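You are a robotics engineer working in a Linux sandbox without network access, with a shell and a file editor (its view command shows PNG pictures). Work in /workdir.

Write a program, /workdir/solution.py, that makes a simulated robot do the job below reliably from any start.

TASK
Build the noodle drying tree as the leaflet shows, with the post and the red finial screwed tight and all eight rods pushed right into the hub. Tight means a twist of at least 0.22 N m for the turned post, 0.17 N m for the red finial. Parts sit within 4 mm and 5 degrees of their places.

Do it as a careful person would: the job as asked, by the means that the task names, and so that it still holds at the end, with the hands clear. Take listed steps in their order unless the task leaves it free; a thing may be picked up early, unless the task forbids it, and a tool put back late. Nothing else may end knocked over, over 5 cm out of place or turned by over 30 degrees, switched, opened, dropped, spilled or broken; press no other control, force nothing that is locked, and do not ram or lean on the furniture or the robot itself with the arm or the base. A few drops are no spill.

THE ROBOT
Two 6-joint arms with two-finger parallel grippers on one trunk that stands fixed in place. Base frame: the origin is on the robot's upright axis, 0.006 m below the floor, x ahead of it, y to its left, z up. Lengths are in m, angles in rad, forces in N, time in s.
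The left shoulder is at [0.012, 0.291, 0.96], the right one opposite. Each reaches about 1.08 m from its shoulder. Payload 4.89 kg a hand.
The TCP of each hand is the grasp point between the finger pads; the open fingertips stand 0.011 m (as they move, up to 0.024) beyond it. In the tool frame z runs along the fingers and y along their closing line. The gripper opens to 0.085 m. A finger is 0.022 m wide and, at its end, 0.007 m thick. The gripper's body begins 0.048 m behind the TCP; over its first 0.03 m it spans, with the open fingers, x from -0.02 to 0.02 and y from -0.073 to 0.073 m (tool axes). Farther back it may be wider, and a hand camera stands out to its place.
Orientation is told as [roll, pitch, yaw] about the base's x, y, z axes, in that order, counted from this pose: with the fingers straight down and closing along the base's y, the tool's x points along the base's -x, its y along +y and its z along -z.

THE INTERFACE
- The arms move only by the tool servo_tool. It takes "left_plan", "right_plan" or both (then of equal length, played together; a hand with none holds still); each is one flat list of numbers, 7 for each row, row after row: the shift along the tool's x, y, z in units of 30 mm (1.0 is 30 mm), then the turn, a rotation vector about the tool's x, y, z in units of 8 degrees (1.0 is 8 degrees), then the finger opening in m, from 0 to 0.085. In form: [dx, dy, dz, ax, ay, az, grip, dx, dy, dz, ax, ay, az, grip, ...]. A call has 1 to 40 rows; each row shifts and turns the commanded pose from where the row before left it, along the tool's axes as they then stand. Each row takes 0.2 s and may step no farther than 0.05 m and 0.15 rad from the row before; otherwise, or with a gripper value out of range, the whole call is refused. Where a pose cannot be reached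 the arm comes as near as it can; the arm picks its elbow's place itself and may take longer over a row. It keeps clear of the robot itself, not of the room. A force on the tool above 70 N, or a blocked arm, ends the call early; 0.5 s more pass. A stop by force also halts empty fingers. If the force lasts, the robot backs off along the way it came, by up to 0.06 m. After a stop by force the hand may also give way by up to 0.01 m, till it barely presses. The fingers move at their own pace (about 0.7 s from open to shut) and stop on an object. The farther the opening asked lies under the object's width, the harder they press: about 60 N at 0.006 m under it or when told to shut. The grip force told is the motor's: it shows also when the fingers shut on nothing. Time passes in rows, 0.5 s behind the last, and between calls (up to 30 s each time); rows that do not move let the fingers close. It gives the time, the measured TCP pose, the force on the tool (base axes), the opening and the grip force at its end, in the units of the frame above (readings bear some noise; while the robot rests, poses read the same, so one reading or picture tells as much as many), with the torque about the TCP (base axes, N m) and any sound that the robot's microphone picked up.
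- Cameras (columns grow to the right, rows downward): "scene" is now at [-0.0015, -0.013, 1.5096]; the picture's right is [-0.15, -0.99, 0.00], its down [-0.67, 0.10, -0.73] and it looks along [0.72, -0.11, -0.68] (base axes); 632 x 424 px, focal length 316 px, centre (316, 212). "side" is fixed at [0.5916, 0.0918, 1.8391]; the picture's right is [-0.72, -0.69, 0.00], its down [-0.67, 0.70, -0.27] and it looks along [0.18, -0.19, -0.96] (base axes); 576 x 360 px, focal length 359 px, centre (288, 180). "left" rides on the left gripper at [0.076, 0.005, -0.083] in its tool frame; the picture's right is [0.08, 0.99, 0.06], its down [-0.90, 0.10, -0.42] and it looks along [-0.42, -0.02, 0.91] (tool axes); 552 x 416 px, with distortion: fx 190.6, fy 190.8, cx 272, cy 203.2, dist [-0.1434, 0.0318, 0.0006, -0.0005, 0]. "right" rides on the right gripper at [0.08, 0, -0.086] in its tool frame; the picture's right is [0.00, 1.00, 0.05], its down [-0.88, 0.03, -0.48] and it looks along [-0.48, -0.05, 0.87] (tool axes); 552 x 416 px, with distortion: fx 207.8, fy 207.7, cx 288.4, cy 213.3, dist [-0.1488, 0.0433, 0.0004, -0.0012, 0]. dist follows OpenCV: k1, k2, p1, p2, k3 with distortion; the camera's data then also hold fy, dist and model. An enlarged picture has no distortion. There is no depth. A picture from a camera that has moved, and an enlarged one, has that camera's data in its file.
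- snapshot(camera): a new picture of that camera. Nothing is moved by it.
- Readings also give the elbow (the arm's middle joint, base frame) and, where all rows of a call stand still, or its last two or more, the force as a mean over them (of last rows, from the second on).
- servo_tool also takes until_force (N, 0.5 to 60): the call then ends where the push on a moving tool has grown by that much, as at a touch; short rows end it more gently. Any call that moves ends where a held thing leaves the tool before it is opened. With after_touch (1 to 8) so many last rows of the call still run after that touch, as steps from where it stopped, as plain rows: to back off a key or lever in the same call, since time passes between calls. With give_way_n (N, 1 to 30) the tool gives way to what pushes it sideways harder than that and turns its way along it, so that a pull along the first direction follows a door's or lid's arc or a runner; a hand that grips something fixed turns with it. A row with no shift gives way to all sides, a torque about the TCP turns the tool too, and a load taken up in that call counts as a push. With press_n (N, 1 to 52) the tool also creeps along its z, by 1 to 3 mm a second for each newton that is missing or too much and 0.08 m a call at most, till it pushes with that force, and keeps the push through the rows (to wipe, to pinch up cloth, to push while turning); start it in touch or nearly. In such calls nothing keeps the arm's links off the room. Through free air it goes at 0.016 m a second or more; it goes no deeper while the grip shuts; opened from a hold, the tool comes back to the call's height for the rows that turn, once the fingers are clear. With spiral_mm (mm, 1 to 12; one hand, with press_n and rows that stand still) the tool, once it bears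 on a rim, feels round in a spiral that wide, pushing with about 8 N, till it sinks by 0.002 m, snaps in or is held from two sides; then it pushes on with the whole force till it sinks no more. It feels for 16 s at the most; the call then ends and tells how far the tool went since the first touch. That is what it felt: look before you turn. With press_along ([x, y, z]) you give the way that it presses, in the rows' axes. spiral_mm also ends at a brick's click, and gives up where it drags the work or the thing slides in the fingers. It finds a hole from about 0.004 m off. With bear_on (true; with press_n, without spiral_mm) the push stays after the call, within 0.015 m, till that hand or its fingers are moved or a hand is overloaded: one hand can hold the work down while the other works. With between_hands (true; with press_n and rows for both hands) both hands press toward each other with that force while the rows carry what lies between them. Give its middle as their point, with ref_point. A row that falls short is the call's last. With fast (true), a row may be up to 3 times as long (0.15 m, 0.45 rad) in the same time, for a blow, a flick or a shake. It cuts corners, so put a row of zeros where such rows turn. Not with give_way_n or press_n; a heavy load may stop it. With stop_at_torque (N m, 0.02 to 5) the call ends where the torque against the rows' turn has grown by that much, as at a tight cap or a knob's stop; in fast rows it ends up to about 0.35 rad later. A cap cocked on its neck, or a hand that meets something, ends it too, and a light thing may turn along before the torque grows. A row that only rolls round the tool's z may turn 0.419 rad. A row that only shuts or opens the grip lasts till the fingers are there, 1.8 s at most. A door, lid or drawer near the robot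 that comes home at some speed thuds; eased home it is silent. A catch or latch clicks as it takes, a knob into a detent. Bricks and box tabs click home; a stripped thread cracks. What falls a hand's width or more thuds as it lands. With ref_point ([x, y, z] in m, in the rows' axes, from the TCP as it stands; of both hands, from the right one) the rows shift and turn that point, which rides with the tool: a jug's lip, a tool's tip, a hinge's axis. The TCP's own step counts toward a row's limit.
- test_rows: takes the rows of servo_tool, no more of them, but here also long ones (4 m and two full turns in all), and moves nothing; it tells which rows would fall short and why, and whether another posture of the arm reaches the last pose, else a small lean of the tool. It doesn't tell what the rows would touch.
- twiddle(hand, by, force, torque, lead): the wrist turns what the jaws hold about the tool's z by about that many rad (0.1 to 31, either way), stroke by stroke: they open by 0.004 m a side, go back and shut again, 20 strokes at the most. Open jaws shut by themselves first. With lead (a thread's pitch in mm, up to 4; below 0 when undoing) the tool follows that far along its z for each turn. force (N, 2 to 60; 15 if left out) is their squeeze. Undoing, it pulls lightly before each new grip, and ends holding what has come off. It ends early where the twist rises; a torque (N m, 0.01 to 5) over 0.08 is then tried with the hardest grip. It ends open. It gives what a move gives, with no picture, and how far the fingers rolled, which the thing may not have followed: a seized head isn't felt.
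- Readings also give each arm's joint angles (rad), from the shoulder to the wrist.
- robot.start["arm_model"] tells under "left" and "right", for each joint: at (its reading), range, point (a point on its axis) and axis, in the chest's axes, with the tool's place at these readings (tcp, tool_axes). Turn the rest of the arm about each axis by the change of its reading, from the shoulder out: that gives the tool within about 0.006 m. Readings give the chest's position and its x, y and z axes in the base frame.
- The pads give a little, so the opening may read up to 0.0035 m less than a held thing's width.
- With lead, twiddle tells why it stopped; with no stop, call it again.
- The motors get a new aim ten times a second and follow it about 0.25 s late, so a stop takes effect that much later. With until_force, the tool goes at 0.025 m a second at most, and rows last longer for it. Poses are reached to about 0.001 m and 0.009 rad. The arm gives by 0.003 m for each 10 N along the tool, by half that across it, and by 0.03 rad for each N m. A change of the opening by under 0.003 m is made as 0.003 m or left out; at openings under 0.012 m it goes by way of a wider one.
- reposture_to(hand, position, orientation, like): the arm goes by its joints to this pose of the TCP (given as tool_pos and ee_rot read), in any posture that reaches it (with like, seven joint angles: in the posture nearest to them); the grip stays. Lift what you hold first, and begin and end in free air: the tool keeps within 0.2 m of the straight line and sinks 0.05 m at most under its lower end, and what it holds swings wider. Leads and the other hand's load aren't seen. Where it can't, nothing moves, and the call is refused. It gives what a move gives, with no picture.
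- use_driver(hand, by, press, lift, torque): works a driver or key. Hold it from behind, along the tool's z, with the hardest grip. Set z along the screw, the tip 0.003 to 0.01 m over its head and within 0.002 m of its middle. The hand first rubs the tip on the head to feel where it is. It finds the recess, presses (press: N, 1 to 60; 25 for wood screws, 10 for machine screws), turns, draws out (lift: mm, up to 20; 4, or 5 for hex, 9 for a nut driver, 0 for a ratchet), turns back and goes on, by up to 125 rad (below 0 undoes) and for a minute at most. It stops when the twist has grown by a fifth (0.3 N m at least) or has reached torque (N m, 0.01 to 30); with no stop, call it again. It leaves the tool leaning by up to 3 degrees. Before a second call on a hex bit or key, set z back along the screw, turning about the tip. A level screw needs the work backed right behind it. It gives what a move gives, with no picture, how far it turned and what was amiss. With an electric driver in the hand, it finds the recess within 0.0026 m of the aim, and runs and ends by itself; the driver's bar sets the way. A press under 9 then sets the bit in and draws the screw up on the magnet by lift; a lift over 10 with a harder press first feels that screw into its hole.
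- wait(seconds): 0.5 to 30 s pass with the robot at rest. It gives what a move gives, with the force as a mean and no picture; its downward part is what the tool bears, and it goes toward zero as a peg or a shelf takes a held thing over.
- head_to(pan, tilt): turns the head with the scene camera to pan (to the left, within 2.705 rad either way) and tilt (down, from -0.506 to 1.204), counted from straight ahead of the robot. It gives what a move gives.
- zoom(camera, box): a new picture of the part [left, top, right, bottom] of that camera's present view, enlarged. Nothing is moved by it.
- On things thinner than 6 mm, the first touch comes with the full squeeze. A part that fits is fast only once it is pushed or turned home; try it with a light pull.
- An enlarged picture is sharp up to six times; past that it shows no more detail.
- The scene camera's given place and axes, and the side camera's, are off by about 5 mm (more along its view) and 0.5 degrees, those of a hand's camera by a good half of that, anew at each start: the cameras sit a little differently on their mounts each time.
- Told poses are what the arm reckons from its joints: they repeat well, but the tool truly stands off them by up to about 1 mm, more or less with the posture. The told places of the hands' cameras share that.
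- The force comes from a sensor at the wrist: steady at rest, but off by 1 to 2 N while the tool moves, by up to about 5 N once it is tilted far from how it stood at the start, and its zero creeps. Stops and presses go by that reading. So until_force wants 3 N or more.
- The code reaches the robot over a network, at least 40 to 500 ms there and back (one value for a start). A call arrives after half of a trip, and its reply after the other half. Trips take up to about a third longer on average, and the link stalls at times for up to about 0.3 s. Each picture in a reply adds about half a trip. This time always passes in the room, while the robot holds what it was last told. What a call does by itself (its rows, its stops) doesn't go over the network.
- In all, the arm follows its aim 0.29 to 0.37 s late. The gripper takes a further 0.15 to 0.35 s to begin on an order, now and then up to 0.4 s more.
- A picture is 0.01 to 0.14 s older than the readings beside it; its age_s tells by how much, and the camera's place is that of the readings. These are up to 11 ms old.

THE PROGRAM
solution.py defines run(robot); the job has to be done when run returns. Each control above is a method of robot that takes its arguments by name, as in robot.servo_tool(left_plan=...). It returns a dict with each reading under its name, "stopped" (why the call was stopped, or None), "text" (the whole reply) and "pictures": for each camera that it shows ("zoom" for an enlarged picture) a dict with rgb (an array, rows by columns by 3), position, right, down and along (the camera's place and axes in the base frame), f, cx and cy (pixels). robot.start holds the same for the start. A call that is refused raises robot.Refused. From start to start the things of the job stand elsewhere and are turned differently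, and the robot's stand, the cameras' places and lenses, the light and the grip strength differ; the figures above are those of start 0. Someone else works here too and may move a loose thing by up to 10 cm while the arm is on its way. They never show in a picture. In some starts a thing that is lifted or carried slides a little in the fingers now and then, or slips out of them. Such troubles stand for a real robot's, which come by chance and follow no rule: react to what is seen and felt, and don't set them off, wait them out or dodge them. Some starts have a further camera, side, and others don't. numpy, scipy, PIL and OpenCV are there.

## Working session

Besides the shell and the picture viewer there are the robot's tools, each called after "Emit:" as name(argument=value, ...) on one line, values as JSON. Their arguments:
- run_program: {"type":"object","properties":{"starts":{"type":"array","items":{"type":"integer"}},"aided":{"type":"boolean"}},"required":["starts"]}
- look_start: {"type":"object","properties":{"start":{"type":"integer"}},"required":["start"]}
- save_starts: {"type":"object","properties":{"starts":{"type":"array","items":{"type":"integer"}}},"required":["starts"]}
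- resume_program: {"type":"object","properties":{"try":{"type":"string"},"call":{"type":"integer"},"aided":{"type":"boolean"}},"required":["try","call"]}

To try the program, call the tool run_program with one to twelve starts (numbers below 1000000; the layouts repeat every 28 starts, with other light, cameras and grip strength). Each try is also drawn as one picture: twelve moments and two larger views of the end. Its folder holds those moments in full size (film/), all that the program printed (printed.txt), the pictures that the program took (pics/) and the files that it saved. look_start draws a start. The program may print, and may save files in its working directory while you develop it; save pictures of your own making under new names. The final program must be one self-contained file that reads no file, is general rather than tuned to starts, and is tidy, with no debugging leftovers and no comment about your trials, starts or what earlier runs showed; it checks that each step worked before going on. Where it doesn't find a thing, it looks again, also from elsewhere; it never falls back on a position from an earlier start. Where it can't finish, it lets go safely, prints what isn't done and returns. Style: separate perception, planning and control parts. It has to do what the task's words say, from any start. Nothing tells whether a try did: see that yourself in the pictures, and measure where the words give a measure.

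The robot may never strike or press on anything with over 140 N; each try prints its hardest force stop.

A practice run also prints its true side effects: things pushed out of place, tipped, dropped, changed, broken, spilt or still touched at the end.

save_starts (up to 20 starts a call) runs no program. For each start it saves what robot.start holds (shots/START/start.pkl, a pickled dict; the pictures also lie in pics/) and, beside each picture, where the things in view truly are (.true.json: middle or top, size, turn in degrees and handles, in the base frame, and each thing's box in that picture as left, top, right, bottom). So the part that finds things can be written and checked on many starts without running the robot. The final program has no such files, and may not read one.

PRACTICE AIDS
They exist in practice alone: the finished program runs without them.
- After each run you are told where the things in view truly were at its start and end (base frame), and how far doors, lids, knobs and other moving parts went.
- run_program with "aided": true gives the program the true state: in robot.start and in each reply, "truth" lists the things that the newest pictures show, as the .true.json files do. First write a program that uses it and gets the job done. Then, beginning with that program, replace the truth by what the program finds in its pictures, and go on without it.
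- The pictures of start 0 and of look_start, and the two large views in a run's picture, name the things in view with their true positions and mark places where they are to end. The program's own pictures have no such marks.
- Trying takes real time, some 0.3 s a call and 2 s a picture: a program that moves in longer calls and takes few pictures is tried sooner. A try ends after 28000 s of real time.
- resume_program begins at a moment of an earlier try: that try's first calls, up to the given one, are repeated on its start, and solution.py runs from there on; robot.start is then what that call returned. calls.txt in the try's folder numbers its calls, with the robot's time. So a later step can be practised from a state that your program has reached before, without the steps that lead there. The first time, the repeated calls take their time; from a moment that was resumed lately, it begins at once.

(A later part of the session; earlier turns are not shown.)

```bash
cd /workdir && cat src/10_view.py src/12_fit.py src/14_search.py
```

```text
# ======================================================================================
# Perception
# ======================================================================================

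class Lens:
    """What is learnt about a camera: how it sits against its told pose, and how it shows white."""

    def __init__(self):
        self.pose, self.white = np.eye(4), np.ones(3)


class View:
    """One picture with its camera's model, the robot's tools and body (as balls) at that time, and the known parts."""

    def __init__(self, picture, lens, tools=None, balls=np.zeros((0, 4)), parts=()):
        self.lens, self.tools, self.balls, self.parts = lens, tools, balls, parts
        self.rgb = cv2.GaussianBlur((picture["rgb"] / lens.white).astype(np.float32), (0, 0), 0.7)
        self.size = np.array(self.rgb.shape[1::-1])
        self.pose = frame(picture["position"], picture["along"], picture["right"])
        self.focal = np.array([picture["f"], picture.get("fy", picture["f"])])
        self.centre = np.array([picture["cx"], picture["cy"]]) - 0.5
        self.dist = picture.get("dist")

    @property
    def eye(self):
        return place(self.pose @ self.lens.pose)

    def to_pixels(self, flat):
        if self.dist is not None:
            k1, k2, p1, p2, k3 = self.dist
            x, y = flat[..., 0], flat[..., 1]
            r2 = np.minimum(x * x + y * y, 6.0)
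            radial = 1 + r2 * (k1 + r2 * (k2 + r2 * k3))
            flat = np.stack([x * radial + 2 * p1 * x * y + p2 * (r2 + 2 * x * x),
                             y * radial + 2 * p2 * x * y + p1 * (r2 + 2 * y * y)], -1)
        return flat * self.focal + self.centre

    def project(self, points):
        local = apply(inverse(self.pose @ self.lens.pose), points)
        depth = local[..., 2:]
        return np.where(depth > 0.01, self.to_pixels(local[..., :2] / np.maximum(depth, 0.01)), -1e4)

    def frames(self, points):
        pixels = self.project(points)
        return np.all((pixels >= 2) & (pixels <= self.size - 3), -1)

    def shows(self, points, owner=None):
        """Which of the points are in the picture and not behind the robot, nor behind a part other than their owner."""
        shown = self.frames(points) & ~behind_balls(points, self.eye, self.balls)
        for part in self.parts if owner else ():
            if part is not owner and not part.lost:
                inward = inverse(part.where(self.tools))
                shown &= ~part.shape.hides(apply(inward, points), apply(inward, self.eye))
        return shown

    def colours_at(self, points):
        return sample(self.rgb, self.project(points))

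    @cached_property
    def table_tone(self):
        tone = np.log(self.rgb[::3, ::3].mean(-1) + 6)
        return np.average(tone, weights=likeness("green", self.rgb[::3, ::3]) + 1e-3)

    def evidence(self, colour, points):
        """How well the picture matches a material at these points, by hue and by brightness."""
        rgb = self.colours_at(points)
        tone = np.log(rgb.mean(-1) + 6) - self.table_tone
        limits = {"white": (0.0, 0.5), "beech": (-0.4, 0.6), "walnut": (0.4, -0.3)}.get(colour, (-1.0, -0.4))
        return likeness(colour, rgb) * ramp(tone, *limits)

    def bare_table(self):
        """A mask of the pixels that show the table's even green."""
        logs = np.log(cv2.GaussianBlur(self.rgb, (0, 0), 0.7) + 6)
        hue = logs[..., :2] - logs[..., 1:]
        green = likeness("green", self.rgb) > 0.9
        usual = np.median(hue[green], 0) if green.any() else np.ones(2)
        tone = logs.mean(-1)
        uneven = np.abs(tone - (cv2.medianBlur(np.uint8(44 * tone), 9) + 0.5) / 44) > 0.07
        covered = np.uint8(uneven | (norm(hue - usual) > 0.5 * norm(usual)) | (np.abs(tone - self.table_tone) > 0.7))
        # Glass shows only as thin, broken edges: fill in what lies between such.
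        thin = covered & ~cv2.dilate(cv2.erode(covered, np.ones((8, 8))), np.ones((15, 15)))
        return np.float32(1 - (covered | cv2.morphologyEx(thin, cv2.MORPH_CLOSE, np.ones((19, 19)))))


def balance_white(view, foot):
    """Takes the marble foot in a picture as that camera's white."""
    white = np.median(view.colours_at(apply(foot.pose, 0.5 * foot.shape.mesh[-2:-1]))[0], 0) * view.lens.white
    view.lens.white = white / white.mean()


def behind_balls(points, eye, balls):
    """Which of the points lie behind, or nearly behind, one of the balls (x, y, z, radius)."""
    centres = balls[:, :3] - eye
    along = unit(points - eye) @ centres.T
    depth = np.clip(along, 0, norm(points - eye)[..., None])
    crossed = norm(centres) ** 2 + depth * (depth - 2 * along) < (1.1 * balls[:, 3] - 0.0005) ** 2
    return np.any(crossed & (norm(centres) > balls[:, 3] + 0.015), -1)


def sample(image, pixels):
    """Bilinear samples of an image at a two-dimensional array of pixel positions; zero outside."""
    return cv2.remap(image, np.clip(pixels, -10, 1e4).astype(np.float32), None, cv2.INTER_LINEAR)


def likeness(colour, rgb):
    """How well pixels match the hue of a material, from 0 to 1."""
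    red, green, blue = np.moveaxis(np.log(rgb + 6), -1, 0)
    redness, warmth = red - green, red - blue
    if colour == "green":
        return ramp(redness, -0.04, -0.12) * ramp(green - blue, -0.16, -0.08)
    if colour == "red":
        return ramp(redness, 0.35, 0.65)
    if colour in ("beech", "oak", "walnut"):
        return ramp(warmth, 0.05, 0.22) * ramp(redness, -0.04, 0.04) * ramp(redness, 0.85, 0.6)
    if colour == "white":
        return ramp(np.abs(redness), 0.22, 0.1) * ramp(np.abs(warmth), 0.4, 0.22) * ramp(green, 4.0, 4.6)
    return ramp(np.maximum(red, green), 5.5, 3.3)


Edges = namedtuple("Edges", "points pixels normals spread share")


def find_edges(part, view, reach):
    """Looks across the part's expected outline, up to `reach` to either side, for its edges."""
    pose = part.where(view.tools)
    local, outward = part.shape.outline(apply(inverse(pose), view.eye), 240)
    shown = view.shows(apply(pose, local), part)
    local, outward = local[shown], outward[shown]
    if len(local) < 24:
        return None
    pixels = view.project(apply(pose, local))
    per_metre = (view.project(apply(pose, local + 1e-4 * outward)) - pixels) / 1e-4
    along = np.cross(outward, unit(apply(inverse(pose), view.eye) - local))
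    normals = unit(view.project(apply(pose, local + 1e-4 * along)) - pixels)[:, ::-1] * [1, -1]
    span = np.maximum(reach * norm(per_metre), 2.5)[:, None]
    step = np.maximum(span / 20, 0.7)
    offsets = step * np.arange(-24, 25)
    across = pixels[:, None] + offsets[..., None] * normals[:, None]
    sideways = normals[:, None, ::-1] * [1, -1]
    colours = np.mean([sample(view.rgb, across + shift * sideways) for shift in (-1.2, 0, 1.2)], 0)
    own = np.maximum(likeness(part.shape.colour, colours), 0.4 * (part.shape.colour == "red"))  # gloss hides the red
    change = np.sqrt(colours[:, 2:] + 6) - np.sqrt(colours[:, :-2] + 6)
    contrast = norm(change - 0.6 * change.mean(-1, keepdims=True))
    before, middle, after = contrast[:, 2:-4], contrast[:, 3:-3], contrast[:, 4:-2]
    offsets = offsets[:, 4:-4]
    score = (np.sqrt(ramp(middle, 0.15, 1.5)) * own[:, 1:-7] * (1 - 0.6 * own[:, 7:-1])
             * (middle >= before) * (middle > after) * (np.abs(offsets) <= span) * (1 - 0.5 * (offsets / span) ** 2)
             * np.all((across[:, 4:-4] > 1.5) & (across[:, 4:-4] < view.size - 2.5), -1))
    best = np.arange(len(local)), score.argmax(1)
    peak = 0.5 * (after[best] - before[best]) / np.maximum(2 * middle[best] - before[best] - after[best], 1e-6)
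    found = score[best] > 0.1
    pixels = pixels + (offsets[best] + peak * step[:, 0])[:, None] * normals
    spread = np.hypot(0.35, 0.00012 * norm(per_metre))
    ends = np.abs(outward[:, 2]) > 0.4
    weight = np.where(ends, np.clip(0.5 * np.sum(~ends) / max(ends.sum(), 4), 1, None), 1)
    return Edges(local[found], pixels[found], normals[found], spread[found], weight[found] / weight.sum())


def edge_errors(part, view, edges):
    offsets = view.project(apply(part.where(view.tools), edges.points)) - edges.pixels
    return np.sum(offsets * edges.normals, -1) / edges.spread


class Freedom:
    """How far a pose may be off: the spreads of its shifts and turns in a frame, and of its size."""

    def __init__(self, owner, shift, turn, axes=np.eye(4), growth=0.0):
        self.owner, self.axes, self.start = owner, axes, inverse(axes) @ owner.pose
        self.spreads = np.r_[np.broadcast_to(shift, 3), np.broadcast_to(turn, 3), growth]
        self.values = np.zeros(7)

    def nudge(self, index, amount):
        self.set(self.values + amount * np.eye(7)[index])

    def set(self, values):
        """Puts the pose off its start by seven values, counted in spreads."""
        self.values, step = values, values * self.spreads
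        self.owner.pose = self.axes @ motion(step[:3], step[3:6]) @ np.diag([1 + step[6]] * 3 + [1]) @ self.start


def fit(sightings, freedoms, reach, stiffness=1.0):
    """Moves the free poses till the outlines lie on the edges in the pictures.

    Sightings are (part, view) pairs. Returns for each the share of its visible outline that matches, or NaN
    if it is hidden. Blur and shading make an outline seem a little wider or narrower, so each may swell.
    """
    unknowns = [(freedom, index) for freedom in freedoms for index in np.flatnonzero(freedom.spreads)]
    prior = np.r_[np.full(len(unknowns), stiffness ** 2), np.ones(len(sightings))]
    for span in np.geomspace(reach, 0.0006, 3 + int(np.log2(reach / 0.001))):
        found = [(part, view, find_edges(part, view, span)) for part, view in sightings]

        def errors():
            return np.concatenate([[0.0]] + [edge_errors(*item) for item in found if item[2]])

        error, slopes = errors(), []
        for freedom, index in unknowns:
            freedom.nudge(index, 0.01)
            slopes.append((errors() - error) / 0.01)
            freedom.nudge(index, -0.01)
        owners = np.r_[-1, np.repeat(np.arange(len(found)), [len(edges.share) if edges else 0 for *_, edges in found])]
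        slopes = np.array(slopes + [owners == number for number in range(len(found))], float)
        values = np.r_[[freedom.values[index] for freedom, index in unknowns], np.zeros(len(found))]
        step = np.zeros(len(slopes))
        for tolerance in np.geomspace(1 + np.percentile(np.abs(error), 85), 1.5, 8):
            weighted = slopes * 0.15 / (1 + ((error + step @ slopes) / tolerance) ** 2) ** 1.5
            step = -np.linalg.solve(weighted @ slopes.T + np.diag(prior), weighted @ error + prior * values)
        for (freedom, index), amount in zip(unknowns, step):
            freedom.nudge(index, amount)
    return np.array([item[2].share @ (np.abs(edge_errors(*item)) < 3) if item[2] else np.nan for item in found])


def mean_match(matches):
    return np.nansum(matches) / max(np.sum(np.isfinite(matches)), 1)


def colour_contrast(part, view, poses):
    """For each pose, how much more the part's colour shows just inside its outline than just outside."""
    rim, outward = part.shape.outline(apply(inverse(part.where(view.tools)), view.eye), 120)
    inside, outside = (np.einsum("nij,kj->nki", poses[:, :3, :3], rim + shift * outward) + place(poses)[:, None]
                       for shift in (-0.003, 0.003))
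    return np.mean(view.evidence(part.shape.colour, inside) - view.evidence(part.shape.colour, outside), 1)


def fit_widely(sightings, freedom, others=()):
    """Fits with ever less trust in the present pose, for as long as it matches badly. Returns the mean match."""
    freedoms, best = [freedom, *others], (-1.0, None)

    def starts():
        yield np.zeros(7), 5.0
        yield np.zeros(7), 1.0
        trials, poses = np.random.default_rng(0).uniform(-2.5, 2.5, (2500, 7)), []
        for values in trials:
            freedom.set(values)
            poses.append([part.where(view.tools) for part, view in sightings])
        scores = sum(colour_contrast(*pair, column) for pair, column in zip(sightings, np.swapaxes(poses, 0, 1)))
        for values in trials[np.argsort(-scores)[:6]]:
            yield values, 1.0

    for values, stiffness in starts():
        for each in freedoms:
            each.set(values * (each is freedom))
        matches = fit(sightings, freedoms, 0.003 if stiffness > 1 else 0.008, stiffness)
        if mean_match(matches) > best[0] + 0.04:
            best = mean_match(matches), [each.values.copy() for each in freedoms]
        if best[0] > (0.96 if stiffness > 1 else 0.82) and not np.any(matches < 0.5):
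            break
    for each, values in zip(freedoms, best[1]):
        each.set(values)
    return best[0]


def level_grid(low, high, cell):
    """Points of a level grid between two corners, at the height of the first."""
    x, y = np.meshgrid(np.arange(low[0], high[0], cell), np.arange(low[1], high[1], cell), indexing="ij")
    return np.stack([x, y, np.full_like(x, low[2])], -1)


def shadow(shape, pose, eye, cell):
    """A mask, centred on the part, of what it covers of the level plane through its middle."""
    rays = apply(pose, shape.mesh) - eye
    cast = (eye + rays * (pose[2, 3] - eye[2]) / np.minimum(rays[..., 2:], -0.02) - place(pose))[..., 1::-1] / cell
    half = int(np.abs(cast).max()) + 5
    mask = np.zeros((2 * half + 1, 2 * half + 1), np.uint8)
    for band in np.concatenate([cast[:-1], cast[1:]], 1):
        cv2.fillConvexPoly(mask, cv2.convexHull(np.round(16 * (band + half)).astype(np.int32)), 1, shift=4)
    return mask


def resting_poses(shape, rests, most=1000):
    """For each way that the part can lie: its poses over the origin, at about so many distinct headings at most."""
    for tilt, height in rests:
        period = 2 * np.pi / (shape.kind.sides if tilt % 180 == 0 else 2 if shape.name == "rod" else 1)
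        step = max(max(0.01, 0.4 * shape.radius * (tilt % 180 > 0)) / shape.extent, period / most)
        yaws = np.arange(0, period, step)
        yield motion(UP * height * shape.size / 1000, yaws[:, None] * UP) @ motion(turn=np.radians(tilt) * Y)


def guesses(shape, rests, view, table, centre, radius, count):
    """The likeliest resting poses of a part within `radius` of a spot, from patches of its colour."""
    cell, found = 0.003, []
    middle = np.r_[centre[:2], table.height]
    for poses in resting_poses(shape, rests):
        poses = motion(middle) @ poses
        grid = level_grid(place(poses[0]) - (radius + shape.extent) * (X + Y), middle + radius + shape.extent, cell)
        evidence = view.evidence(shape.colour, grid).astype(np.float32)
        margin = np.minimum(table.margin(grid), table.margin(table.behind(grid, view.eye)))
        allowed = (margin > 0.012) & (norm(grid - place(poses[0])) < radius)
        scores = []
        for pose in poses:
            inside = shadow(shape, pose, view.eye, cell)
            around = cv2.dilate(inside, np.ones((5, 5), np.uint8)) - inside
            scores.append(cv2.filter2D(evidence, -1, np.float32(inside / inside.sum() - around / around.sum())))
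        best = np.max(scores, 0) * allowed
        for i, j in np.argwhere((best == ndimage.maximum_filter(best, 11)) & (best > 0.15)):
            pose = poses[np.argmax([score[i, j] for score in scores])]
            found.append((best[i, j], motion(grid[i, j] - place(pose)) @ pose))
    return [pose for _, pose in sorted(found, key=lambda item: -item[0])[:count]]


def lying_freedom(part, shift=0.006, turn=0.08):
    return Freedom(part, [shift, shift, 0.0008], [0.005, 0.005, turn], motion(place(part.pose)))


def colour_share(part, view):
    """How much of the part's expected area has its colour."""
    pose = part.where(view.tools)
    rim, _ = part.shape.outline(apply(inverse(pose), view.eye), 60)
    inner = apply(pose, np.concatenate([rim * share for share in (0.3, 0.6, 0.8)]))
    return np.average(view.evidence(part.shape.colour, inner[None])[0], weights=view.shows(inner, part) + 1e-6)


def recognise(shape, rests, view, table, centre, radius):
    """The parts of this shape that lie near a spot, best match first; one may be there twice."""
    fitted = []
    for pose in guesses(shape, rests, view, table, centre, radius, 6):
        part = Part(shape, pose)
        match = fit([(part, view)], [lying_freedom(part)], 0.006)[0]
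        if 0.35 < match < 0.8:
            match = fit_widely([(part, view)], lying_freedom(part))
        if match > 0.72 and colour_share(part, view) > 0.45 and view.frames(apply(part.pose, shape.mesh)).all():
            fitted.append((match, part))
    return [part for _, part in sorted(fitted, key=lambda item: -item[0])]


def fit_loose(part, eye, views, foot):
    """Fits a loose part that has been seen from one eye only. Returns its match.

    It most likely lies in one of its rests, on the table or on the foot; else it leans on something.
    """
    shape, spot, table = part.shape, place(part.pose), foot.pose[2, 3] - foot.shape.half
    sight, rests = spot - eye, np.concatenate(list(resting_poses(shape, shape.kind.rests, 12)))
    fits = []
    for floor, pose in itertools.product((0, 2 * foot.shape.half), rests):
        centre = spot + sight * (table + floor + pose[2, 3] - spot[2]) / sight[2]
        trial = Part(shape, motion(centre - place(pose), bearing(axis(part.pose)) * UP) @ pose)
        if (floor > 0) == (norm((centre - place(foot.pose))[:2]) < foot.shape.radius):
            freedom = Freedom(trial, [0.005, 0.005, 0.0003], [0.005, 0.005, 0.2], motion(centre))
            fits.append((mean_match(fit([(trial, view) for view in views], [freedom], 0.01)), 0.15, trial.pose))
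    leaning = Freedom(part, [0.002, 0.002, 0.02], [0.15, 0.15, 0.03], frame(spot, sight, X))
    match = fit_widely([(part, view) for view in views], leaning)
    surface = apply(inverse(foot.pose) @ part.pose, shape.mesh)
    sunk = np.minimum(foot.shape.distance(surface), surface[..., 2] + foot.shape.half).min() < -0.004
    match, _, part.pose = max(fits + [(match * (not sunk), 0.0, part.pose)], key=lambda item: item[0] + item[1])
    return match


def coincide(shape, pose, other, view):
    """Whether a part at this pose would be the same patch of the picture as another, known part."""
    known = other.where(view.tools)
    rays = apply(pose, np.linspace(-0.8, 0.8, 9)[:, None] * shape.half * UP) - view.eye
    spine = view.eye + rays * (known[2, 3] - view.eye[2]) / rays[:, 2:]
    inside = other.shape.distance(apply(inverse(known), spine)) < 0.002
    return inside.mean() > 0.5 and (other.shape.name != "foot" or shape.name == "foot")


class Table:
    """The green top: its height, its outline, and the other things that stand on it."""

    CELL, LAYER, TALLEST = 0.004, 0.008, 0.3

    def __init__(self, height):
        self.height, self.space, self.tops = height, None, None
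        self.pose, self.half, self.grid = motion((1.0, 0, height)), np.array([0.5, 1.0]), None

    def measure(self, view, height):
        self.height = height
        self.grid = level_grid((0.3, -1.2, height), (1.6, 1.2), self.CELL)
        green = ndimage.binary_opening(likeness("green", view.colours_at(self.grid)) > 0.5, iterations=2)
        labels, count = ndimage.label(green)
        if not count:
            raise Trouble("the table is not in sight")
        top = self.grid[labels == 1 + np.bincount(labels.ravel())[1:].argmax()]
        centre, sides, angle = cv2.minAreaRect(np.float32(top[:, :2]))
        self.pose, self.half = motion((*centre, height), np.radians(angle) * UP), np.array(sides) / 2
        self.grid = level_grid(top.min(0) - 0.1 * (X + Y), top.max(0) + 0.1, self.CELL)

    def margin(self, points):
        """How far points lie inside the table's edge."""
        return np.min(self.half - np.abs(apply(inverse(self.pose), points)[..., :2]), -1)

    def behind(self, points, eye):
        """Where the lines of sight through points meet the table's plane."""
        return eye + (points - eye) * (self.height - eye[2]) / (points - eye)[..., 2:]

    def map_clutter(self, views, parts):
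        """Finds where something other than the parts hides the green, and how tall it can be at most."""
        masks = [view.bare_table() for view in views]
        covered = self.margin(self.grid) > 0.025
        for view, mask in zip(views, masks):
            covered &= sample(mask, view.project(self.grid)) < 0.5
        racks = np.zeros_like(covered)
        for part in parts:
            distance = part.shape.distance(apply(inverse(part.pose), self.grid * (1, 1, 0) + part.pose[2, 3] * UP))
            if part.shape.name == "rod":
                racks |= covered & (distance < 0.045)
            else:
                covered &= distance > 0.02
        things = ndimage.binary_opening(covered & ~racks, np.ones((4, 4)))
        levels = np.arange(0.02, self.TALLEST, self.LAYER)
        columns = self.grid[things][:, None] + levels[:, None] * UP
        solid, witnesses = np.ones(columns.shape[:2], bool), 0
        for view, mask in zip(views, masks):
            solid &= sample(cv2.erode(mask, np.ones((5, 5))), view.project(columns)) < 0.5
            shown = np.stack([view.shows(layer) for layer in columns.swapaxes(0, 1)], 1)
            witnesses += shown & (self.margin(self.behind(columns, view.eye)) > 0.02)
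        solid &= (witnesses >= 2) | np.logical_and.accumulate(solid, 1)
        self.tops = racks * self.LAYER
        self.tops[things] = np.max(solid * levels, 1, initial=0.02) + self.LAYER
        self.slope_leaflet(things)
        self.tops = np.maximum(self.tops, ndimage.maximum_filter(self.tops * (self.tops > 0.1), 7))
        self.measure_space()

    def measure_space(self):
        """Tabulates the distance to the clutter; it is negative inside."""
        levels = np.arange(0, self.TALLEST + 0.15, self.LAYER)[:, None, None]
        filled = (levels <= self.tops) & (self.tops > 0)

        def distance_to(cells):
            flat = np.array([cv2.distanceTransform(np.uint8(~layer), cv2.DIST_L2, 0) for layer in cells])
            squares = (flat.clip(0, 1000) * self.CELL) ** 2
            return np.sqrt(np.dstack([np.min(squares + np.float32(levels - level) ** 2, 0) for level in levels]))

        self.space = distance_to(filled) - np.maximum(distance_to(~filled) - self.CELL, 0)

    def slope_leaflet(self, things):
        """The widest thing is the leaflet, a card that leans back by 30 degrees."""
        labels, _ = ndimage.label(things)
        card = labels == 1 + np.bincount(labels.ravel(), minlength=2)[1:].argmax()
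        if card.sum() * self.CELL ** 2 > 0.025:
            depth = self.grid[card] @ heading(wrap(bearing(axis(self.pose, 0)), np.pi / 2))
            self.tops[card] = np.minimum(self.tops[card], 1.8 * (depth - depth.min()))

    def distance(self, points):
        """How far points are from the table and from the clutter on it."""
        top = self.height + self.TALLEST * (self.space is None)
        distance = np.maximum(points[..., 2] - top, -0.03 - self.margin(points))
        if self.space is None:
            return distance
        cells = np.moveaxis((points - self.grid[0, 0]) / (self.CELL, self.CELL, self.LAYER), -1, 0)
        return np.minimum(distance, ndimage.map_coordinates(self.space, cells, order=1, mode="nearest"))
```

```bash
cd /workdir && cat src/30_kin.py src/32_plan.py
```

```text
# ======================================================================================
# Planning
# ======================================================================================

class Arm:
    """Kinematics of one arm, in its elbow-up, wrist-out posture.

    A posture is six joint angles. The right arm is reckoned as the mirror image of the left.
    """

    REAL_JOINTS = [0, 1, 3, 4, 5, 6]

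    def __init__(self, hand, model, chest):
        self.mirror = np.diag([1.0, 1.0 if hand == "left" else -1.0, 1.0, 1.0])
        point = np.array(model["point"])
        across = unit(model["axis"][1])
        self.base = point[0] + chest
        self.upper, self.fore = (norm(np.cross(point[b] - point[a], across)) for a, b in ((1, 3), (3, 4)))
        self.offset = abs((point[5] - point[0]) @ across)
        self.wrist = abs((point[6] - point[5]) @ unit(model["axis"][5]))
        self.tool = abs((model["tcp"] - point[5]) @ unit(model["axis"][6]))
        self.low, self.high = np.array(model["range"])[self.REAL_JOINTS].T + [[0.06], [-0.06]]
        self.low[4], self.high[4] = 0.3, np.pi - 0.3

    def links(self, q):
        """Shoulder, elbow and both wrist points, then the arm plane's normal, wrist axis and tool axis."""
        out = heading(-q[..., 0])
        across = np.cross(UP, out)

        def in_plane(from_upright):
            return np.sin(from_upright)[..., None] * out + np.cos(from_upright)[..., None] * UP

        flip = np.diag(self.mirror)[:3]
        shoulder = self.base * flip - self.offset * across
        elbow = shoulder + self.upper * in_plane(q[..., 1])
        first = elbow + self.fore * in_plane(q[..., 1] + q[..., 2])
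        wrist_axis = in_plane(q[..., 1] + q[..., 2] - q[..., 3] + np.pi / 2)
        tool_axis = np.sin(q[..., 4:5]) * np.cross(across, wrist_axis) - np.cos(q[..., 4:5]) * across
        second = first + self.wrist * wrist_axis
        return [v * flip for v in (shoulder, elbow, first, second, across, wrist_axis, tool_axis)]

    def forward(self, q):
        *_, second, _, wrist_axis, z = self.links(q)
        side = np.cross(z, wrist_axis) * self.mirror[1, 1]
        return frame(second + self.tool * z, z, np.sin(q[..., 5:]) * side - np.cos(q[..., 5:]) * wrist_axis)

    def solve(self, pose, strict=True):
        """Postures for tool poses. Where there is none: NaN if strict, else the nearest, whatever the limits."""
        pose = self.mirror @ motion(-self.base) @ pose @ self.mirror
        z = axis(pose)
        second = place(pose) - self.tool * z
        with np.errstate(invalid="ignore"):
            swing = bearing(second) + np.arcsin(self.offset / norm(second[..., :2]))
            out = heading(swing)
            across = np.cross(UP, out)
            wrist_axis = unit(np.cross(z, across))
            first = second - self.wrist * wrist_axis
            ahead, above = np.sum(first * out, -1), first[..., 2]
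            stretch = (ahead ** 2 + above ** 2 - self.upper ** 2 - self.fore ** 2) / (2 * self.upper * self.fore)
            bend = np.arccos(np.clip(stretch, -1, 1))
            lift = np.arctan2(ahead, above) - np.arctan2(self.fore * np.sin(bend),
                                                         self.upper + self.fore * np.cos(bend))
            pitch = lift + bend - np.arctan2(-wrist_axis[..., 2], np.sum(wrist_axis * out, -1))
            yaw = np.arccos(np.clip(-np.sum(z * across, -1), -1, 1))
            roll = np.arctan2(-np.sum(wrist_axis * axis(pose, 1), -1), -np.sum(wrist_axis * axis(pose, 0), -1))
            q = np.stack([-swing, lift, bend, pitch, yaw, roll], -1)
            possible = np.all((q >= self.low) & (q <= self.high), -1) & (np.abs(stretch) < 1)
            return np.where(possible[..., None], q, np.nan) if strict else q

    def balls(self, q):
        """Balls that stand in for the upper arm, the forearm and the wrist."""
        shoulder, elbow, first, second, across, *_ = self.links(q)
        aside = self.offset * across
        chain = [(shoulder + share * (elbow - shoulder), 0.07) for share in (0.6, 0.8, 1)]
        chain += [(elbow + aside + share * (first - elbow), 0.055) for share in np.arange(6) / 6]
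        chain += [(first + aside, 0.067), (first + aside / 2, 0.05)]
        chain += [(first + share * (second - first), 0.048) for share in (-0.2, 0.4, 1)]
        return np.stack([np.concatenate([centre, np.full_like(centre[..., :1], r)], -1) for centre, r in chain], -2)


def fingertip(opening):
    """How far the fingertips stand beyond the TCP; they swing on links 0.057 m long."""
    return np.sqrt(0.057 ** 2 - (opening / 2 - 0.006) ** 2) - 0.033


def gripper_balls(opening, camera=(0.088, 0, -0.102)):
    """Balls that stand in for the gripper and its camera, in the tool frame."""
    y, tip = np.asarray(opening) / 2, fingertip(opening)
    finger = [(x, y + 0.0037, tip - 0.0042, 0.004) for x in (-0.0065, 0, 0.0065)]
    finger += [(x, y + 0.0052, tip - back, 0.0055) for x in (-0.006, 0.006) for back in (0.012, 0.021, 0.031)]
    finger += [(x, y + 0.009, tip - 0.044, 0.009) for x in (-0.007, 0.007)]
    finger += [(0, y + 0.019, tip - 0.054, 0.014), (0, 0.044 + 0.35 * y, -0.068, 0.018)]
    balls = finger + [(x, -side, z, r) for x, side, z, r in finger]
    balls += [(0, -0.018, -0.069, 0.022), (0.008, 0, -0.072, 0.02), (0, 0.018, -0.069, 0.022)]
    balls += [(-0.048, 0, -0.118, 0.025), (0.055, 0, -0.12, 0.018), (*camera, 0.027)]
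    balls += [(0, 0, -0.108, 0.041), (0, 0, -0.15, 0.043), (0, 0, -0.195, 0.045)]
    return np.stack([np.stack(np.broadcast_arrays(y, *ball)[1:], -1) for ball in balls], -2)


Grasps = namedtuple("Grasps", "pose width cost")  # tool poses in the part's frame
Grip = namedtuple("Grip", "hand pose width cost")  # one chosen grasp
Leg = namedtuple("Leg", "start end narrow")  # from one posture to another, each joint moving evenly
Socket = namedtuple("Socket", "base pose depth")  # a part goes in along its -z, by `depth`, to this pose on `base`

PLAY = 0.011  # how much wider than a part the fingers open
WIDE_PLAY = 0.035  # and how much wider while the camera looks at it
STANDOFF = 0.05  # how far before a grasp the hand stops to look
HOPELESS = 25.0  # a plan that costs this much would touch something
HANDOVER_COST = 12.0
FIRST_STROKE = 0.9  # the turn that starts a thread
TURNED_OVER = motion(turn=np.pi * X)


def spins(count):
    return motion(turn=np.linspace(0, 2 * np.pi, count, endpoint=False)[:, None] * UP)


def backed(pose, distance=STANDOFF):
    return pose @ motion(-distance * UP)


def lifted(pose):
    return motion(0.03 * UP) @ backed(pose, 0.003)


def swung(pose, angles, centre):
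    """A pose turned about the upright line through a centre."""
    return motion(turn=np.asarray(angles)[..., None] * UP, about=centre) @ pose


def symmetries(shape, count):
    """Turns that leave a part as good as it was."""
    return np.concatenate([spins(count), spins(count) @ TURNED_OVER]) if shape.name == "rod" else spins(count)


def approaches(shape, count):
    """Turns about its axis from which a part can be pinched; the hub's boss lines itself up in the jaws."""
    if shape.kind.sides == 8:
        return np.concatenate([spins(8) @ motion(turn=skew * UP) for skew in (0, -0.14, 0.14)]), np.repeat([0, 4, 4], 8)
    return symmetries(shape, count), 0


@lru_cache(maxsize=None)
def grasps_of(shape):
    """All grasps at a part's pinches, from one side of it, that keep the gripper off the part."""
    pinches, widths = shape.pinches()
    index, slant, side, depth = combinations(range(len(widths)), np.radians(np.arange(0, 181, 7.5)), (-1, 1),
                                             (0.004, 0.0065, 0.009, 0.014))
    pinch, width = pinches[index], widths[index]
    forward = np.sin(slant)[:, None] * X - np.cos(slant)[:, None] * UP
    pose = pinch @ frame((depth - fingertip(width))[:, None] * forward, forward, np.cross(side[:, None] * Y, forward))
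    free = np.ones(len(pose), bool)
    for distance, play in ((0, 0.007), (0.012, PLAY), (0.025, PLAY)):
        balls = moved(backed(pose, distance), gripper_balls(width + play))
        free &= np.all(shape.distance(balls[..., :3]) - balls[..., 3] > 0.0014 + 0.1 * balls[..., 3], 1)
    balls = moved(pose, gripper_balls(width))
    free &= np.all(shape.distance(balls[..., :3]) - balls[..., 3] > -0.001, 1)
    off_axis, _, height = place(pinch).T
    cost = (2.75 * ramp(depth, 0.011, 0) + 0.3 * ramp(depth, 0.015, 0) + 3 * ramp(shape.half - height, 0.009, 0)
            + 15 * np.abs(height * np.sin(slant)) + 150 * np.abs(off_axis))
    return Grasps(pose[free], width[free], cost[free])


def tippings(part):
    """A hub that stands on its boss has to be tipped over an edge of that before it can be pinched."""
    shape = part.shape
    if shape.name != "hub" or part.pose[2, 2] > -0.95:
        return []
    return list(spins(8) @ motion(turn=-0.62 * Y, about=(shape.radii[-1], 0, shape.half)) @ inverse(spins(8)))


def scooping(grasp):
    """Where the fully open hand has one finger under a hub's edge, so that closing tips the hub into this grasp."""
    return backed(motion(0.014 * UP) @ grasp, -0.003)


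def cheapest(costs, extra):
    """The index and total of the least of `costs` plus `extra`, which is reckoned only where it can matter."""
    order = np.argsort(costs, axis=None)
    best = None, np.inf
    for start in range(0, np.isfinite(costs).sum(), 300):
        batch = np.unravel_index(order[start:min(start + 300, np.isfinite(costs).sum())], costs.shape)
        if costs[batch][0] >= min(best[1], 2 * HOPELESS):
            break
        totals = costs[batch] + extra(*batch)
        if totals.min() < best[1]:
            best = tuple(index[totals.argmin()] for index in batch), totals.min()
    return best


class Planner:
    """Chooses grasps and ways by their cost: awkward postures and nearness to things cost, contact is hopeless."""

    def __init__(self, rig, table, parts):
        self.rig, self.table, self.parts = rig, table, parts
        self.shunned = []  # tool poses at which something has just gone wrong

    def strain(self, hand, poses):
        """The cost of the arm's postures; infinite out of reach."""
        q = self.rig.arms[hand].solve(poses)
        tilt = np.arccos(np.clip(-poses[..., 2, 2], -1, 1))
        cost = (4 * ramp(q[..., 2], 0.65, 0.15) ** 2 + ramp(np.abs(q[..., 5]), 2.6, 3.0)
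                + 1.5 * tilt ** 2 + 6 * ramp(tilt, 1.0, 1.6))
        for pose in self.shunned:
            cost = cost + 3 * np.all(np.abs(poses - pose) < (0.25, 0.25, 0.25, 0.012), (-1, -2))
        return np.where(q[..., 2] > 0.15, cost, np.inf)

    def crowding(self, hand, poses, opening, ignore=(), margin=0.003):
        """The cost of how near the arm, and what it holds, come to other things."""
        opening = np.broadcast_to(opening, poses.shape[:-2])
        balls = [self.rig.balls(hand, poses, opening)]
        balls += [moved(poses @ part.pose, part.shape.balls) for part in self.parts
                  if part.carrier == hand and part not in ignore]
        balls = np.nan_to_num(np.concatenate(balls, -2))
        centres, radii = balls[..., :3], balls[..., 3]
        distance = self.table.distance(centres)
        for part in self.parts:
            if part not in ignore and part.carrier != hand and (part.carrier or not part.lost):
                pose = part.where(self.rig.tools)
                near = np.abs(centres - place(pose)).max(-1) < part.shape.extent + 1.5 * radii + np.max(margin)
                distance[near] = np.minimum(distance[near], part.shape.distance(apply(inverse(pose), centres[near])))
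        other = self.rig.balls(OTHER[hand])
        gap, nearest = cKDTree(other[:, :3]).query(centres, distance_upper_bound=0.2)
        distance = np.minimum(distance, gap - other[nearest % len(other), 3])
        squeeze = np.max(1 - (distance - radii) / (margin + 0.45 * radii), -1).clip(0, 4)
        return 4 * squeeze ** 2 + 60 * np.maximum(squeeze - 0.75, 0)

    def mounting(self, hand, shape, grasps, sockets, count=24):
        """For each grasp: the least cost of putting the part into a socket, that socket and the tool's pose."""
        homes = np.array([socket.base.where(self.rig.tools) @ socket.pose for socket in sockets])
        poses = homes[:, None] @ symmetries(shape, count) @ grasps.pose[:, None, None]
        stages = [motion(share * (sockets[0].depth + 0.025) * axis(homes))[:, None] @ poses for share in (0, 0.5, 1)]
        mouths = place(homes) - shape.half * axis(homes)
        cost = (np.maximum(self.strain(hand, poses), self.strain(hand, stages[-1]))
                + self.blindness(hand, poses, mouths[:, None]))
        if shape.name in THREADS:
            stages.append(swung(poses, -FIRST_STROKE, mouths[0]))
            cost = cost + self.swing_strain(hand, poses, -FIRST_STROKE, mouths[0])
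        shortlist = np.argsort(cost.reshape(len(cost), -1), 1)[:, :count // 3]
        index = (np.arange(len(cost))[:, None], *np.unravel_index(shortlist, cost.shape[1:]))
        cost, ok = cost[index], np.isfinite(cost[index])
        held = [part for part in self.parts if part.carrier in HANDS]
        opening = np.broadcast_to(grasps.width[:, None] + PLAY, ok.shape)[ok]
        with self.rig.imagined_home(OTHER[hand]):
            cost[ok] += np.max([self.crowding(hand, stage[index][ok], opening, held) for stage in stages], 0)
        best = np.arange(len(cost)), cost.argmin(1)
        return cost[best], index[1][best], poses[index][best]

    def blindness(self, hand, poses, spots):
        """The cost of working at spots that lie far from the hand's camera, or behind the gripper."""
        eye = place(self.rig.mounts[hand])
        sight = np.einsum("...ji,...j->...i", poses[..., :3, :3], spots - place(poses)) - eye
        passing = eye[2] + sight[..., 2] * eye[0] / np.maximum(-sight[..., 0], 0.01)
        return 20 * (norm(sight) - 0.1) + 8 * ramp(passing, 0.025, 0.0)

    def swing_strain(self, hand, poses, angle, centre):
        """The worst strain while poses turn about an upright line; infinite where the wrist would have to unwind."""
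        way = np.array([swung(poses, share * angle, centre) for share in np.linspace(0, 1, 3 + int(abs(angle) / 0.8))])
        jumps = np.abs(np.diff(self.rig.arms[hand].solve(way)[..., 5], axis=0)).max(0) > 2
        return np.where(jumps, np.inf, self.strain(hand, way).max(0))

    def pick(self, part, sockets, tipping=None):
        """The best grip on a lying part, or on it when tipped, minding that it is to go into one of the sockets."""
        grasps, (turns, skew_cost) = grasps_of(part.shape), approaches(part.shape, 72)
        lying, local = part.pose if tipping is None else part.pose @ tipping, turns @ grasps.pose[:, None]
        poses = lying @ local
        best = Grip(None, None, None, np.inf)
        for hand in HANDS:
            cost = np.maximum(self.strain(hand, poses), self.strain(hand, lifted(poses)))
            usable = np.isfinite(cost).any(1)
            if not usable.any():
                continue
            onward = self.mounting(hand, part.shape, Grasps(*(field[usable] for field in grasps)), sockets)[0]
            cost[usable] += (grasps.cost[usable] + np.minimum(onward, HANDOVER_COST))[:, None] + skew_cost

            def crowding(i, j):
                stages = [(poses[i, j], 0), (poses[i, j], PLAY), (backed(poses[i, j], 0.025), PLAY),
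                          (backed(poses[i, j]), WIDE_PLAY), (lifted(poses[i, j]), 0)]
                if tipping is not None:
                    stages.append((lying @ scooping(local[i, j]), 0.085 - grasps.width[i]))
                return np.max([self.crowding(hand, stage, grasps.width[i] + play, [part]) for stage, play in stages], 0)

            with self.rig.imagined_home(OTHER[hand]):
                index, total = cheapest(np.where(cost < best.cost, cost, np.inf), crowding)
            if total < best.cost:
                best = Grip(hand, local[index], grasps.width[index[0]], total)
        return best

    def handover(self, part, sockets):
        """Where the hand that holds a part should offer it, and the other hand's grip on it."""
        giver, taker = part.carrier, OTHER[part.carrier]
        grasps, (turns, skew_cost) = grasps_of(part.shape), approaches(part.shape, 12)
        onward = self.mounting(taker, part.shape, grasps, sockets)[0]
        local = motion(turn=bearing(axis(inverse(part.pose), 1)) * UP * (part.shape.kind.sides > 8)) @ turns
        local = local @ grasps.pose[:, None]
        holding = moved(inverse(part.pose), gripper_balls(self.rig.opening(giver) + PLAY))
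        taking = moved(local, gripper_balls(grasps.width + PLAY)[:, None])
        gap = np.min([np.min(norm(taking[..., :3] - ball[:3]) - 1.25 * (taking[..., 3] + ball[3]), -1)
                      for ball in holding], 0)
        spread = np.arccos(np.clip(axis(local) @ axis(inverse(part.pose)), -1, 1))
        cost = (grasps.cost + np.minimum(onward, HANDOVER_COST + 3))[:, None] + skew_cost + 2 * ramp(gap, 0.01, 0)
        cost = np.where(gap > 0.001, cost + 3 * ramp(spread, 1.6, 3), np.inf)
        i, j = np.unravel_index(np.argsort(cost, axis=None)[:40], cost.shape)

        front = np.arange(0.6, 0.9, 0.02)[:, None] * X
        spot = front[np.argmax(self.table.margin(front) > 0.13)] + (self.table.height + 0.22) * UP
        tilt, toward, roll = combinations(np.radians([15, 30, 45, 60, 75]), *[np.radians(np.arange(0, 360, 20))] * 2)
        attitudes = motion(turn=tilt[:, None] * heading(toward)) @ frame(np.zeros(3), -UP, heading(roll))
        spots = spot + np.array([(0, 0, 0), (-0.08, 0, 0.16)])
        offers = (motion(spots)[:, None] @ attitudes @ motion(-place(part.pose))).reshape(-1, 4, 4)
        takes = offers[:, None] @ part.pose @ local[i, j]
        total = self.strain(giver, offers)[:, None] + self.strain(taker, takes) + cost[i, j]

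        def crowding(offer, take):
            first = self.rig.balls(giver, offers[offer], np.full(len(offer), 0.04))
            second = self.rig.balls(taker, takes[offer, take], grasps.width[i[take]])
            first, second = first[:, first[0, :, 3] > 0.03, None], second[:, None, second[0, :, 3] > 0.02]
            between = np.min(norm(first[..., :3] - second[..., :3]) - first[..., 3] - second[..., 3], (1, 2))
            with self.rig.imagined_home(taker):
                giving = self.crowding(giver, offers[offer], 0.04, margin=0.03)
            with self.rig.imagined_home(giver):
                receiving = self.crowding(taker, takes[offer, take], 0.04, [part], 0.03)
            return (giving + receiving + HOPELESS * ramp(between, 0.05, 0.01) ** 2
                    + 0.2 * self.strain(giver, backed(offers[offer])) + 0.2 * self.strain(taker, backed(takes[offer, take])))

        index, total = cheapest(total, crowding)
        if total > HOPELESS + HANDOVER_COST:
            raise Trouble(f"the {part.shape.name} cannot be passed to the other hand")
        offer, take = index
        return offers[offer], Grip(taker, local[i[take], j[take]], grasps.width[i[take]], total)

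    def turning(self, part, angles, centre):
        """The best grip on a mounted part for turning it about the tree by one of the angles, and that angle.

        Earlier angles are preferred; so are upright, wide grips on a thread, and level ones far out on a rod.
        """
        grasps, turns = grasps_of(part.shape), symmetries(part.shape, 24)
        local = turns @ grasps.pose[:, None]
        poses = part.where(self.rig.tools) @ local
        grasp, turn = np.nonzero(poses[..., 2, 2] < -0.45)
        poses, best = poses[grasp, turn], (Grip(None, None, None, np.inf), 0.0)
        if part.shape.name in THREADS:
            weakness = 8 * norm(poses[:, :2, 2]) + 5 * ramp(grasps.width[grasp], 0.03, 0.018)
        else:
            weakness = 8 * np.abs(poses[:, 2, 1]) + 3 * ramp(norm((place(poses) - centre)[:, :2]), 0.18, 0.08)
        for hand, (rank, angle) in itertools.product(HANDS, enumerate(angles)):
            cost = (self.swing_strain(hand, poses, angle, centre) + 0.3 * self.strain(hand, backed(poses, 0.035))
                    + grasps.cost[grasp] + 0.7 * rank + weakness)

            def crowding(i):
                opening = grasps.width[grasp[i]] + PLAY
                riders = [other for other in self.parts if other.carrier is not None]
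                way = swung(poses[i], np.linspace(0.25, 1, 4)[:, None] * angle, centre)
                return np.maximum(self.crowding(hand, poses[i], opening, [part]),
                                  self.crowding(hand, way, opening, riders).max(0))

            with self.rig.imagined_home(OTHER[hand]):
                index, total = cheapest(np.where(cost < best[0].cost, cost, np.inf), crowding)
            if total < best[0].cost:
                best = Grip(hand, local[grasp[index], turn[index]], grasps.width[grasp[index]], total), angle
        return best

    def laying(self, part):
        """The tool's pose for laying a held part down on a free spot of the table."""
        hand, shape = part.carrier, part.shape
        spots = self.table.grid[::10, ::10].reshape(-1, 3)
        room = np.minimum(self.table.margin(spots) - 0.05, self.table.space[::10, ::10, 0].ravel())
        for other in self.parts:
            if other.carrier is None and not other.lost:
                room = np.minimum(room, other.shape.distance(apply(inverse(other.pose), spots + 0.015 * UP)))
        spots = spots[room > min(shape.extent + 0.02, room.max() - 0.01)]
        rests = [rest for rest in shape.kind.rests if shape.name != "rod" or rest[1] < 10]
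        lying = np.concatenate(list(resting_poses(shape, rests, 12)))
        tools = (lying[:, None] @ symmetries(shape, 24) @ inverse(part.pose)).reshape(-1, 4, 4)
        poses = motion(spots)[:, None] @ tools[np.argsort(tools[:, 2, 2])[:60]]
        cost = self.strain(hand, poses) + 3 * norm(place(poses) - place(self.rig.tools[hand]))
        index, _ = cheapest(cost, lambda i, j: self.crowding(hand, poses[i, j], self.rig.opening(hand) + PLAY, [part]))
        if index is None:
            raise Trouble(f"there is no spot to lay the {shape.name} down")
        return poses[index]

    def vantage(self, hand, near, target):
        """A pose of the hand, turned like `near` and not far from it, from which its camera sees a part well."""
        shifts = np.stack(combinations((-0.04, 0, 0.04, 0.08), (-0.04, 0, 0.04), (0, -0.04, -0.08)), -1)
        poses, pose = near @ motion(shifts), target.where(self.rig.tools)
        seen = []
        for tool in poses:
            view = self.rig.preview(hand, **{hand: tool})
            eye = apply(inverse(pose), view.eye)
            shown = view.shows(apply(pose, target.shape.outline(eye, 40)[0]), target)
            seen.append(shown.sum() / max(len(shown), 1) * ramp(norm(eye), 0.07, 0.11))
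        cost = self.strain(hand, poses) + self.crowding(hand, poses, self.rig.opening(hand), margin=0.02)
        return poses[np.argmin(cost + 12 * norm(shifts) - 6 * np.minimum(seen, 0.85))]

    def in_sight(self, part, tool):
        """A pose of the hand that holds a part, raised if only then the scene camera sees one of the part's ends."""
        poses, ends = motion(np.outer((0, 0.03, 0.05), UP)) @ tool, np.outer((-1, 1), part.shape.half * UP)
        seen = [self.rig.preview("scene", **{part.carrier: pose}).shows(apply(pose @ part.pose, ends), part).any()
                for pose in poses]
        return poses[np.argmax(seen & np.isfinite(self.strain(part.carrier, poses)))]

    def lookout(self, hand, spot, target, roll):
        """A pose above all clutter from which the hand's camera sees a spot of the table and a target."""
        outward = unit((spot - self.rig.arms[hand].base) * (1, 1, 0))
        nearer, extra = combinations(np.arange(0, 0.7, 0.03), (0, 0.3, -0.3))
        eyes = spot * (1, 1, 0) - nearer[:, None] * outward + max(self.table.height + 0.49, spot[2] + 0.35) * UP
        right = heading(bearing(outward) + np.pi / 2 + (roll + extra) * self.rig.arms[hand].mirror[1, 1])
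        poses = frame(eyes, (spot + target) / 2 - eyes, right) @ motion(turn=-0.3 * X) @ inverse(self.rig.mounts[hand])
        return poses[np.argmax(self.strain(hand, poses) < 3.5)]

    def route(self, hand, goal):
        """The legs that lead the hand through free air to a goal.

        The legs of the shortest way through a set of waypoints are checked, and made dearer, till that way stays.
        """
        rig, arm, ends = self.rig, self.rig.arms[hand], np.array([self.rig.tools[hand], goal])
        inward = bearing(arm.base - place(ends))
        shifts = [up * (UP + 0.1 * heading(inward)) for up in (0.05, 0.13, 0.26)]
        shifts += [up * UP + (0.05 + 0.3 * up) * heading(inward + turn)
                   for up in (0.02, 0.13, 0.26) for turn in np.arange(5) * 0.4 * np.pi]
        nodes = arm.solve(np.concatenate([ends, backed(ends, 0.06), backed(ends, 0.16), *(motion(shifts) @ ends),
                                          [rig.homes[hand]]]))
        nodes[0] = rig.posture(hand)
        if np.isnan(nodes[1, 0]):
            raise Trouble("a pose is out of reach")
        nodes = nodes[~np.isnan(nodes[:, 0])]
        spots, opening = place(arm.forward(nodes)), max(rig.opening(hand), rig.asked[hand])
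        costs = 0.5 + 4 * norm(spots[:, None] - spots) + 0.5 * np.abs(nodes[:, None] - nodes).max(-1)
        worst = {}
        while True:
            order, previous = [1], dijkstra(costs, indices=0, return_predecessors=True)[1]
            while order[0]:
                order.insert(0, previous[order[0]])
            legs = [tuple(sorted(leg)) for leg in zip(order, order[1:])]
            if all(leg in worst for leg in legs):
                if max(worst[leg] for leg in legs) > 2: note("route", hand, order, np.array([worst[leg] for leg in legs]), len(worst))  #DBG
                return [Leg(nodes[a], nodes[b], worst[leg] > 5) for a, b, leg in zip(order, order[1:], legs)]
            for a, b in set(legs) - set(worst):
                poses = sweep(arm, nodes[a], nodes[b], 0.4)
                away = norm(place(poses)[:, None] - place(ends)).min(1, keepdims=True)
                crowding = self.crowding(hand, poses, opening, margin=np.minimum(0.004 + 0.3 * away, 0.04))
                costs[a, b] = costs[b, a] = costs[a, b] + 0.5 * crowding.sum() + crowding.max()
                worst[a, b] = crowding.max()


def sweep(arm, start, end, pace=1.0):
    """Tool poses from one posture to another, without the first, at most `pace` times a row's limit apart."""
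    coarse = arm.forward(np.linspace(start, end, 13))
    steps = inverse(coarse[:-1]) @ coarse[1:]
    count = 12 * max(norm(place(steps)).max() / 0.044, norm(turn_of(steps)).max() / 0.135) / pace
    return arm.forward(np.linspace(start, end, int(count) + 2)[1:])


def lined_up(tool, held, home):
    """The tool's pose that brings the axis and middle of a held part onto those of its home."""
    way = axis(held) * np.sign(axis(held) @ axis(home))
    return motion(place(home) - place(held), turn_between(way, axis(home)), place(held)) @ tool
```

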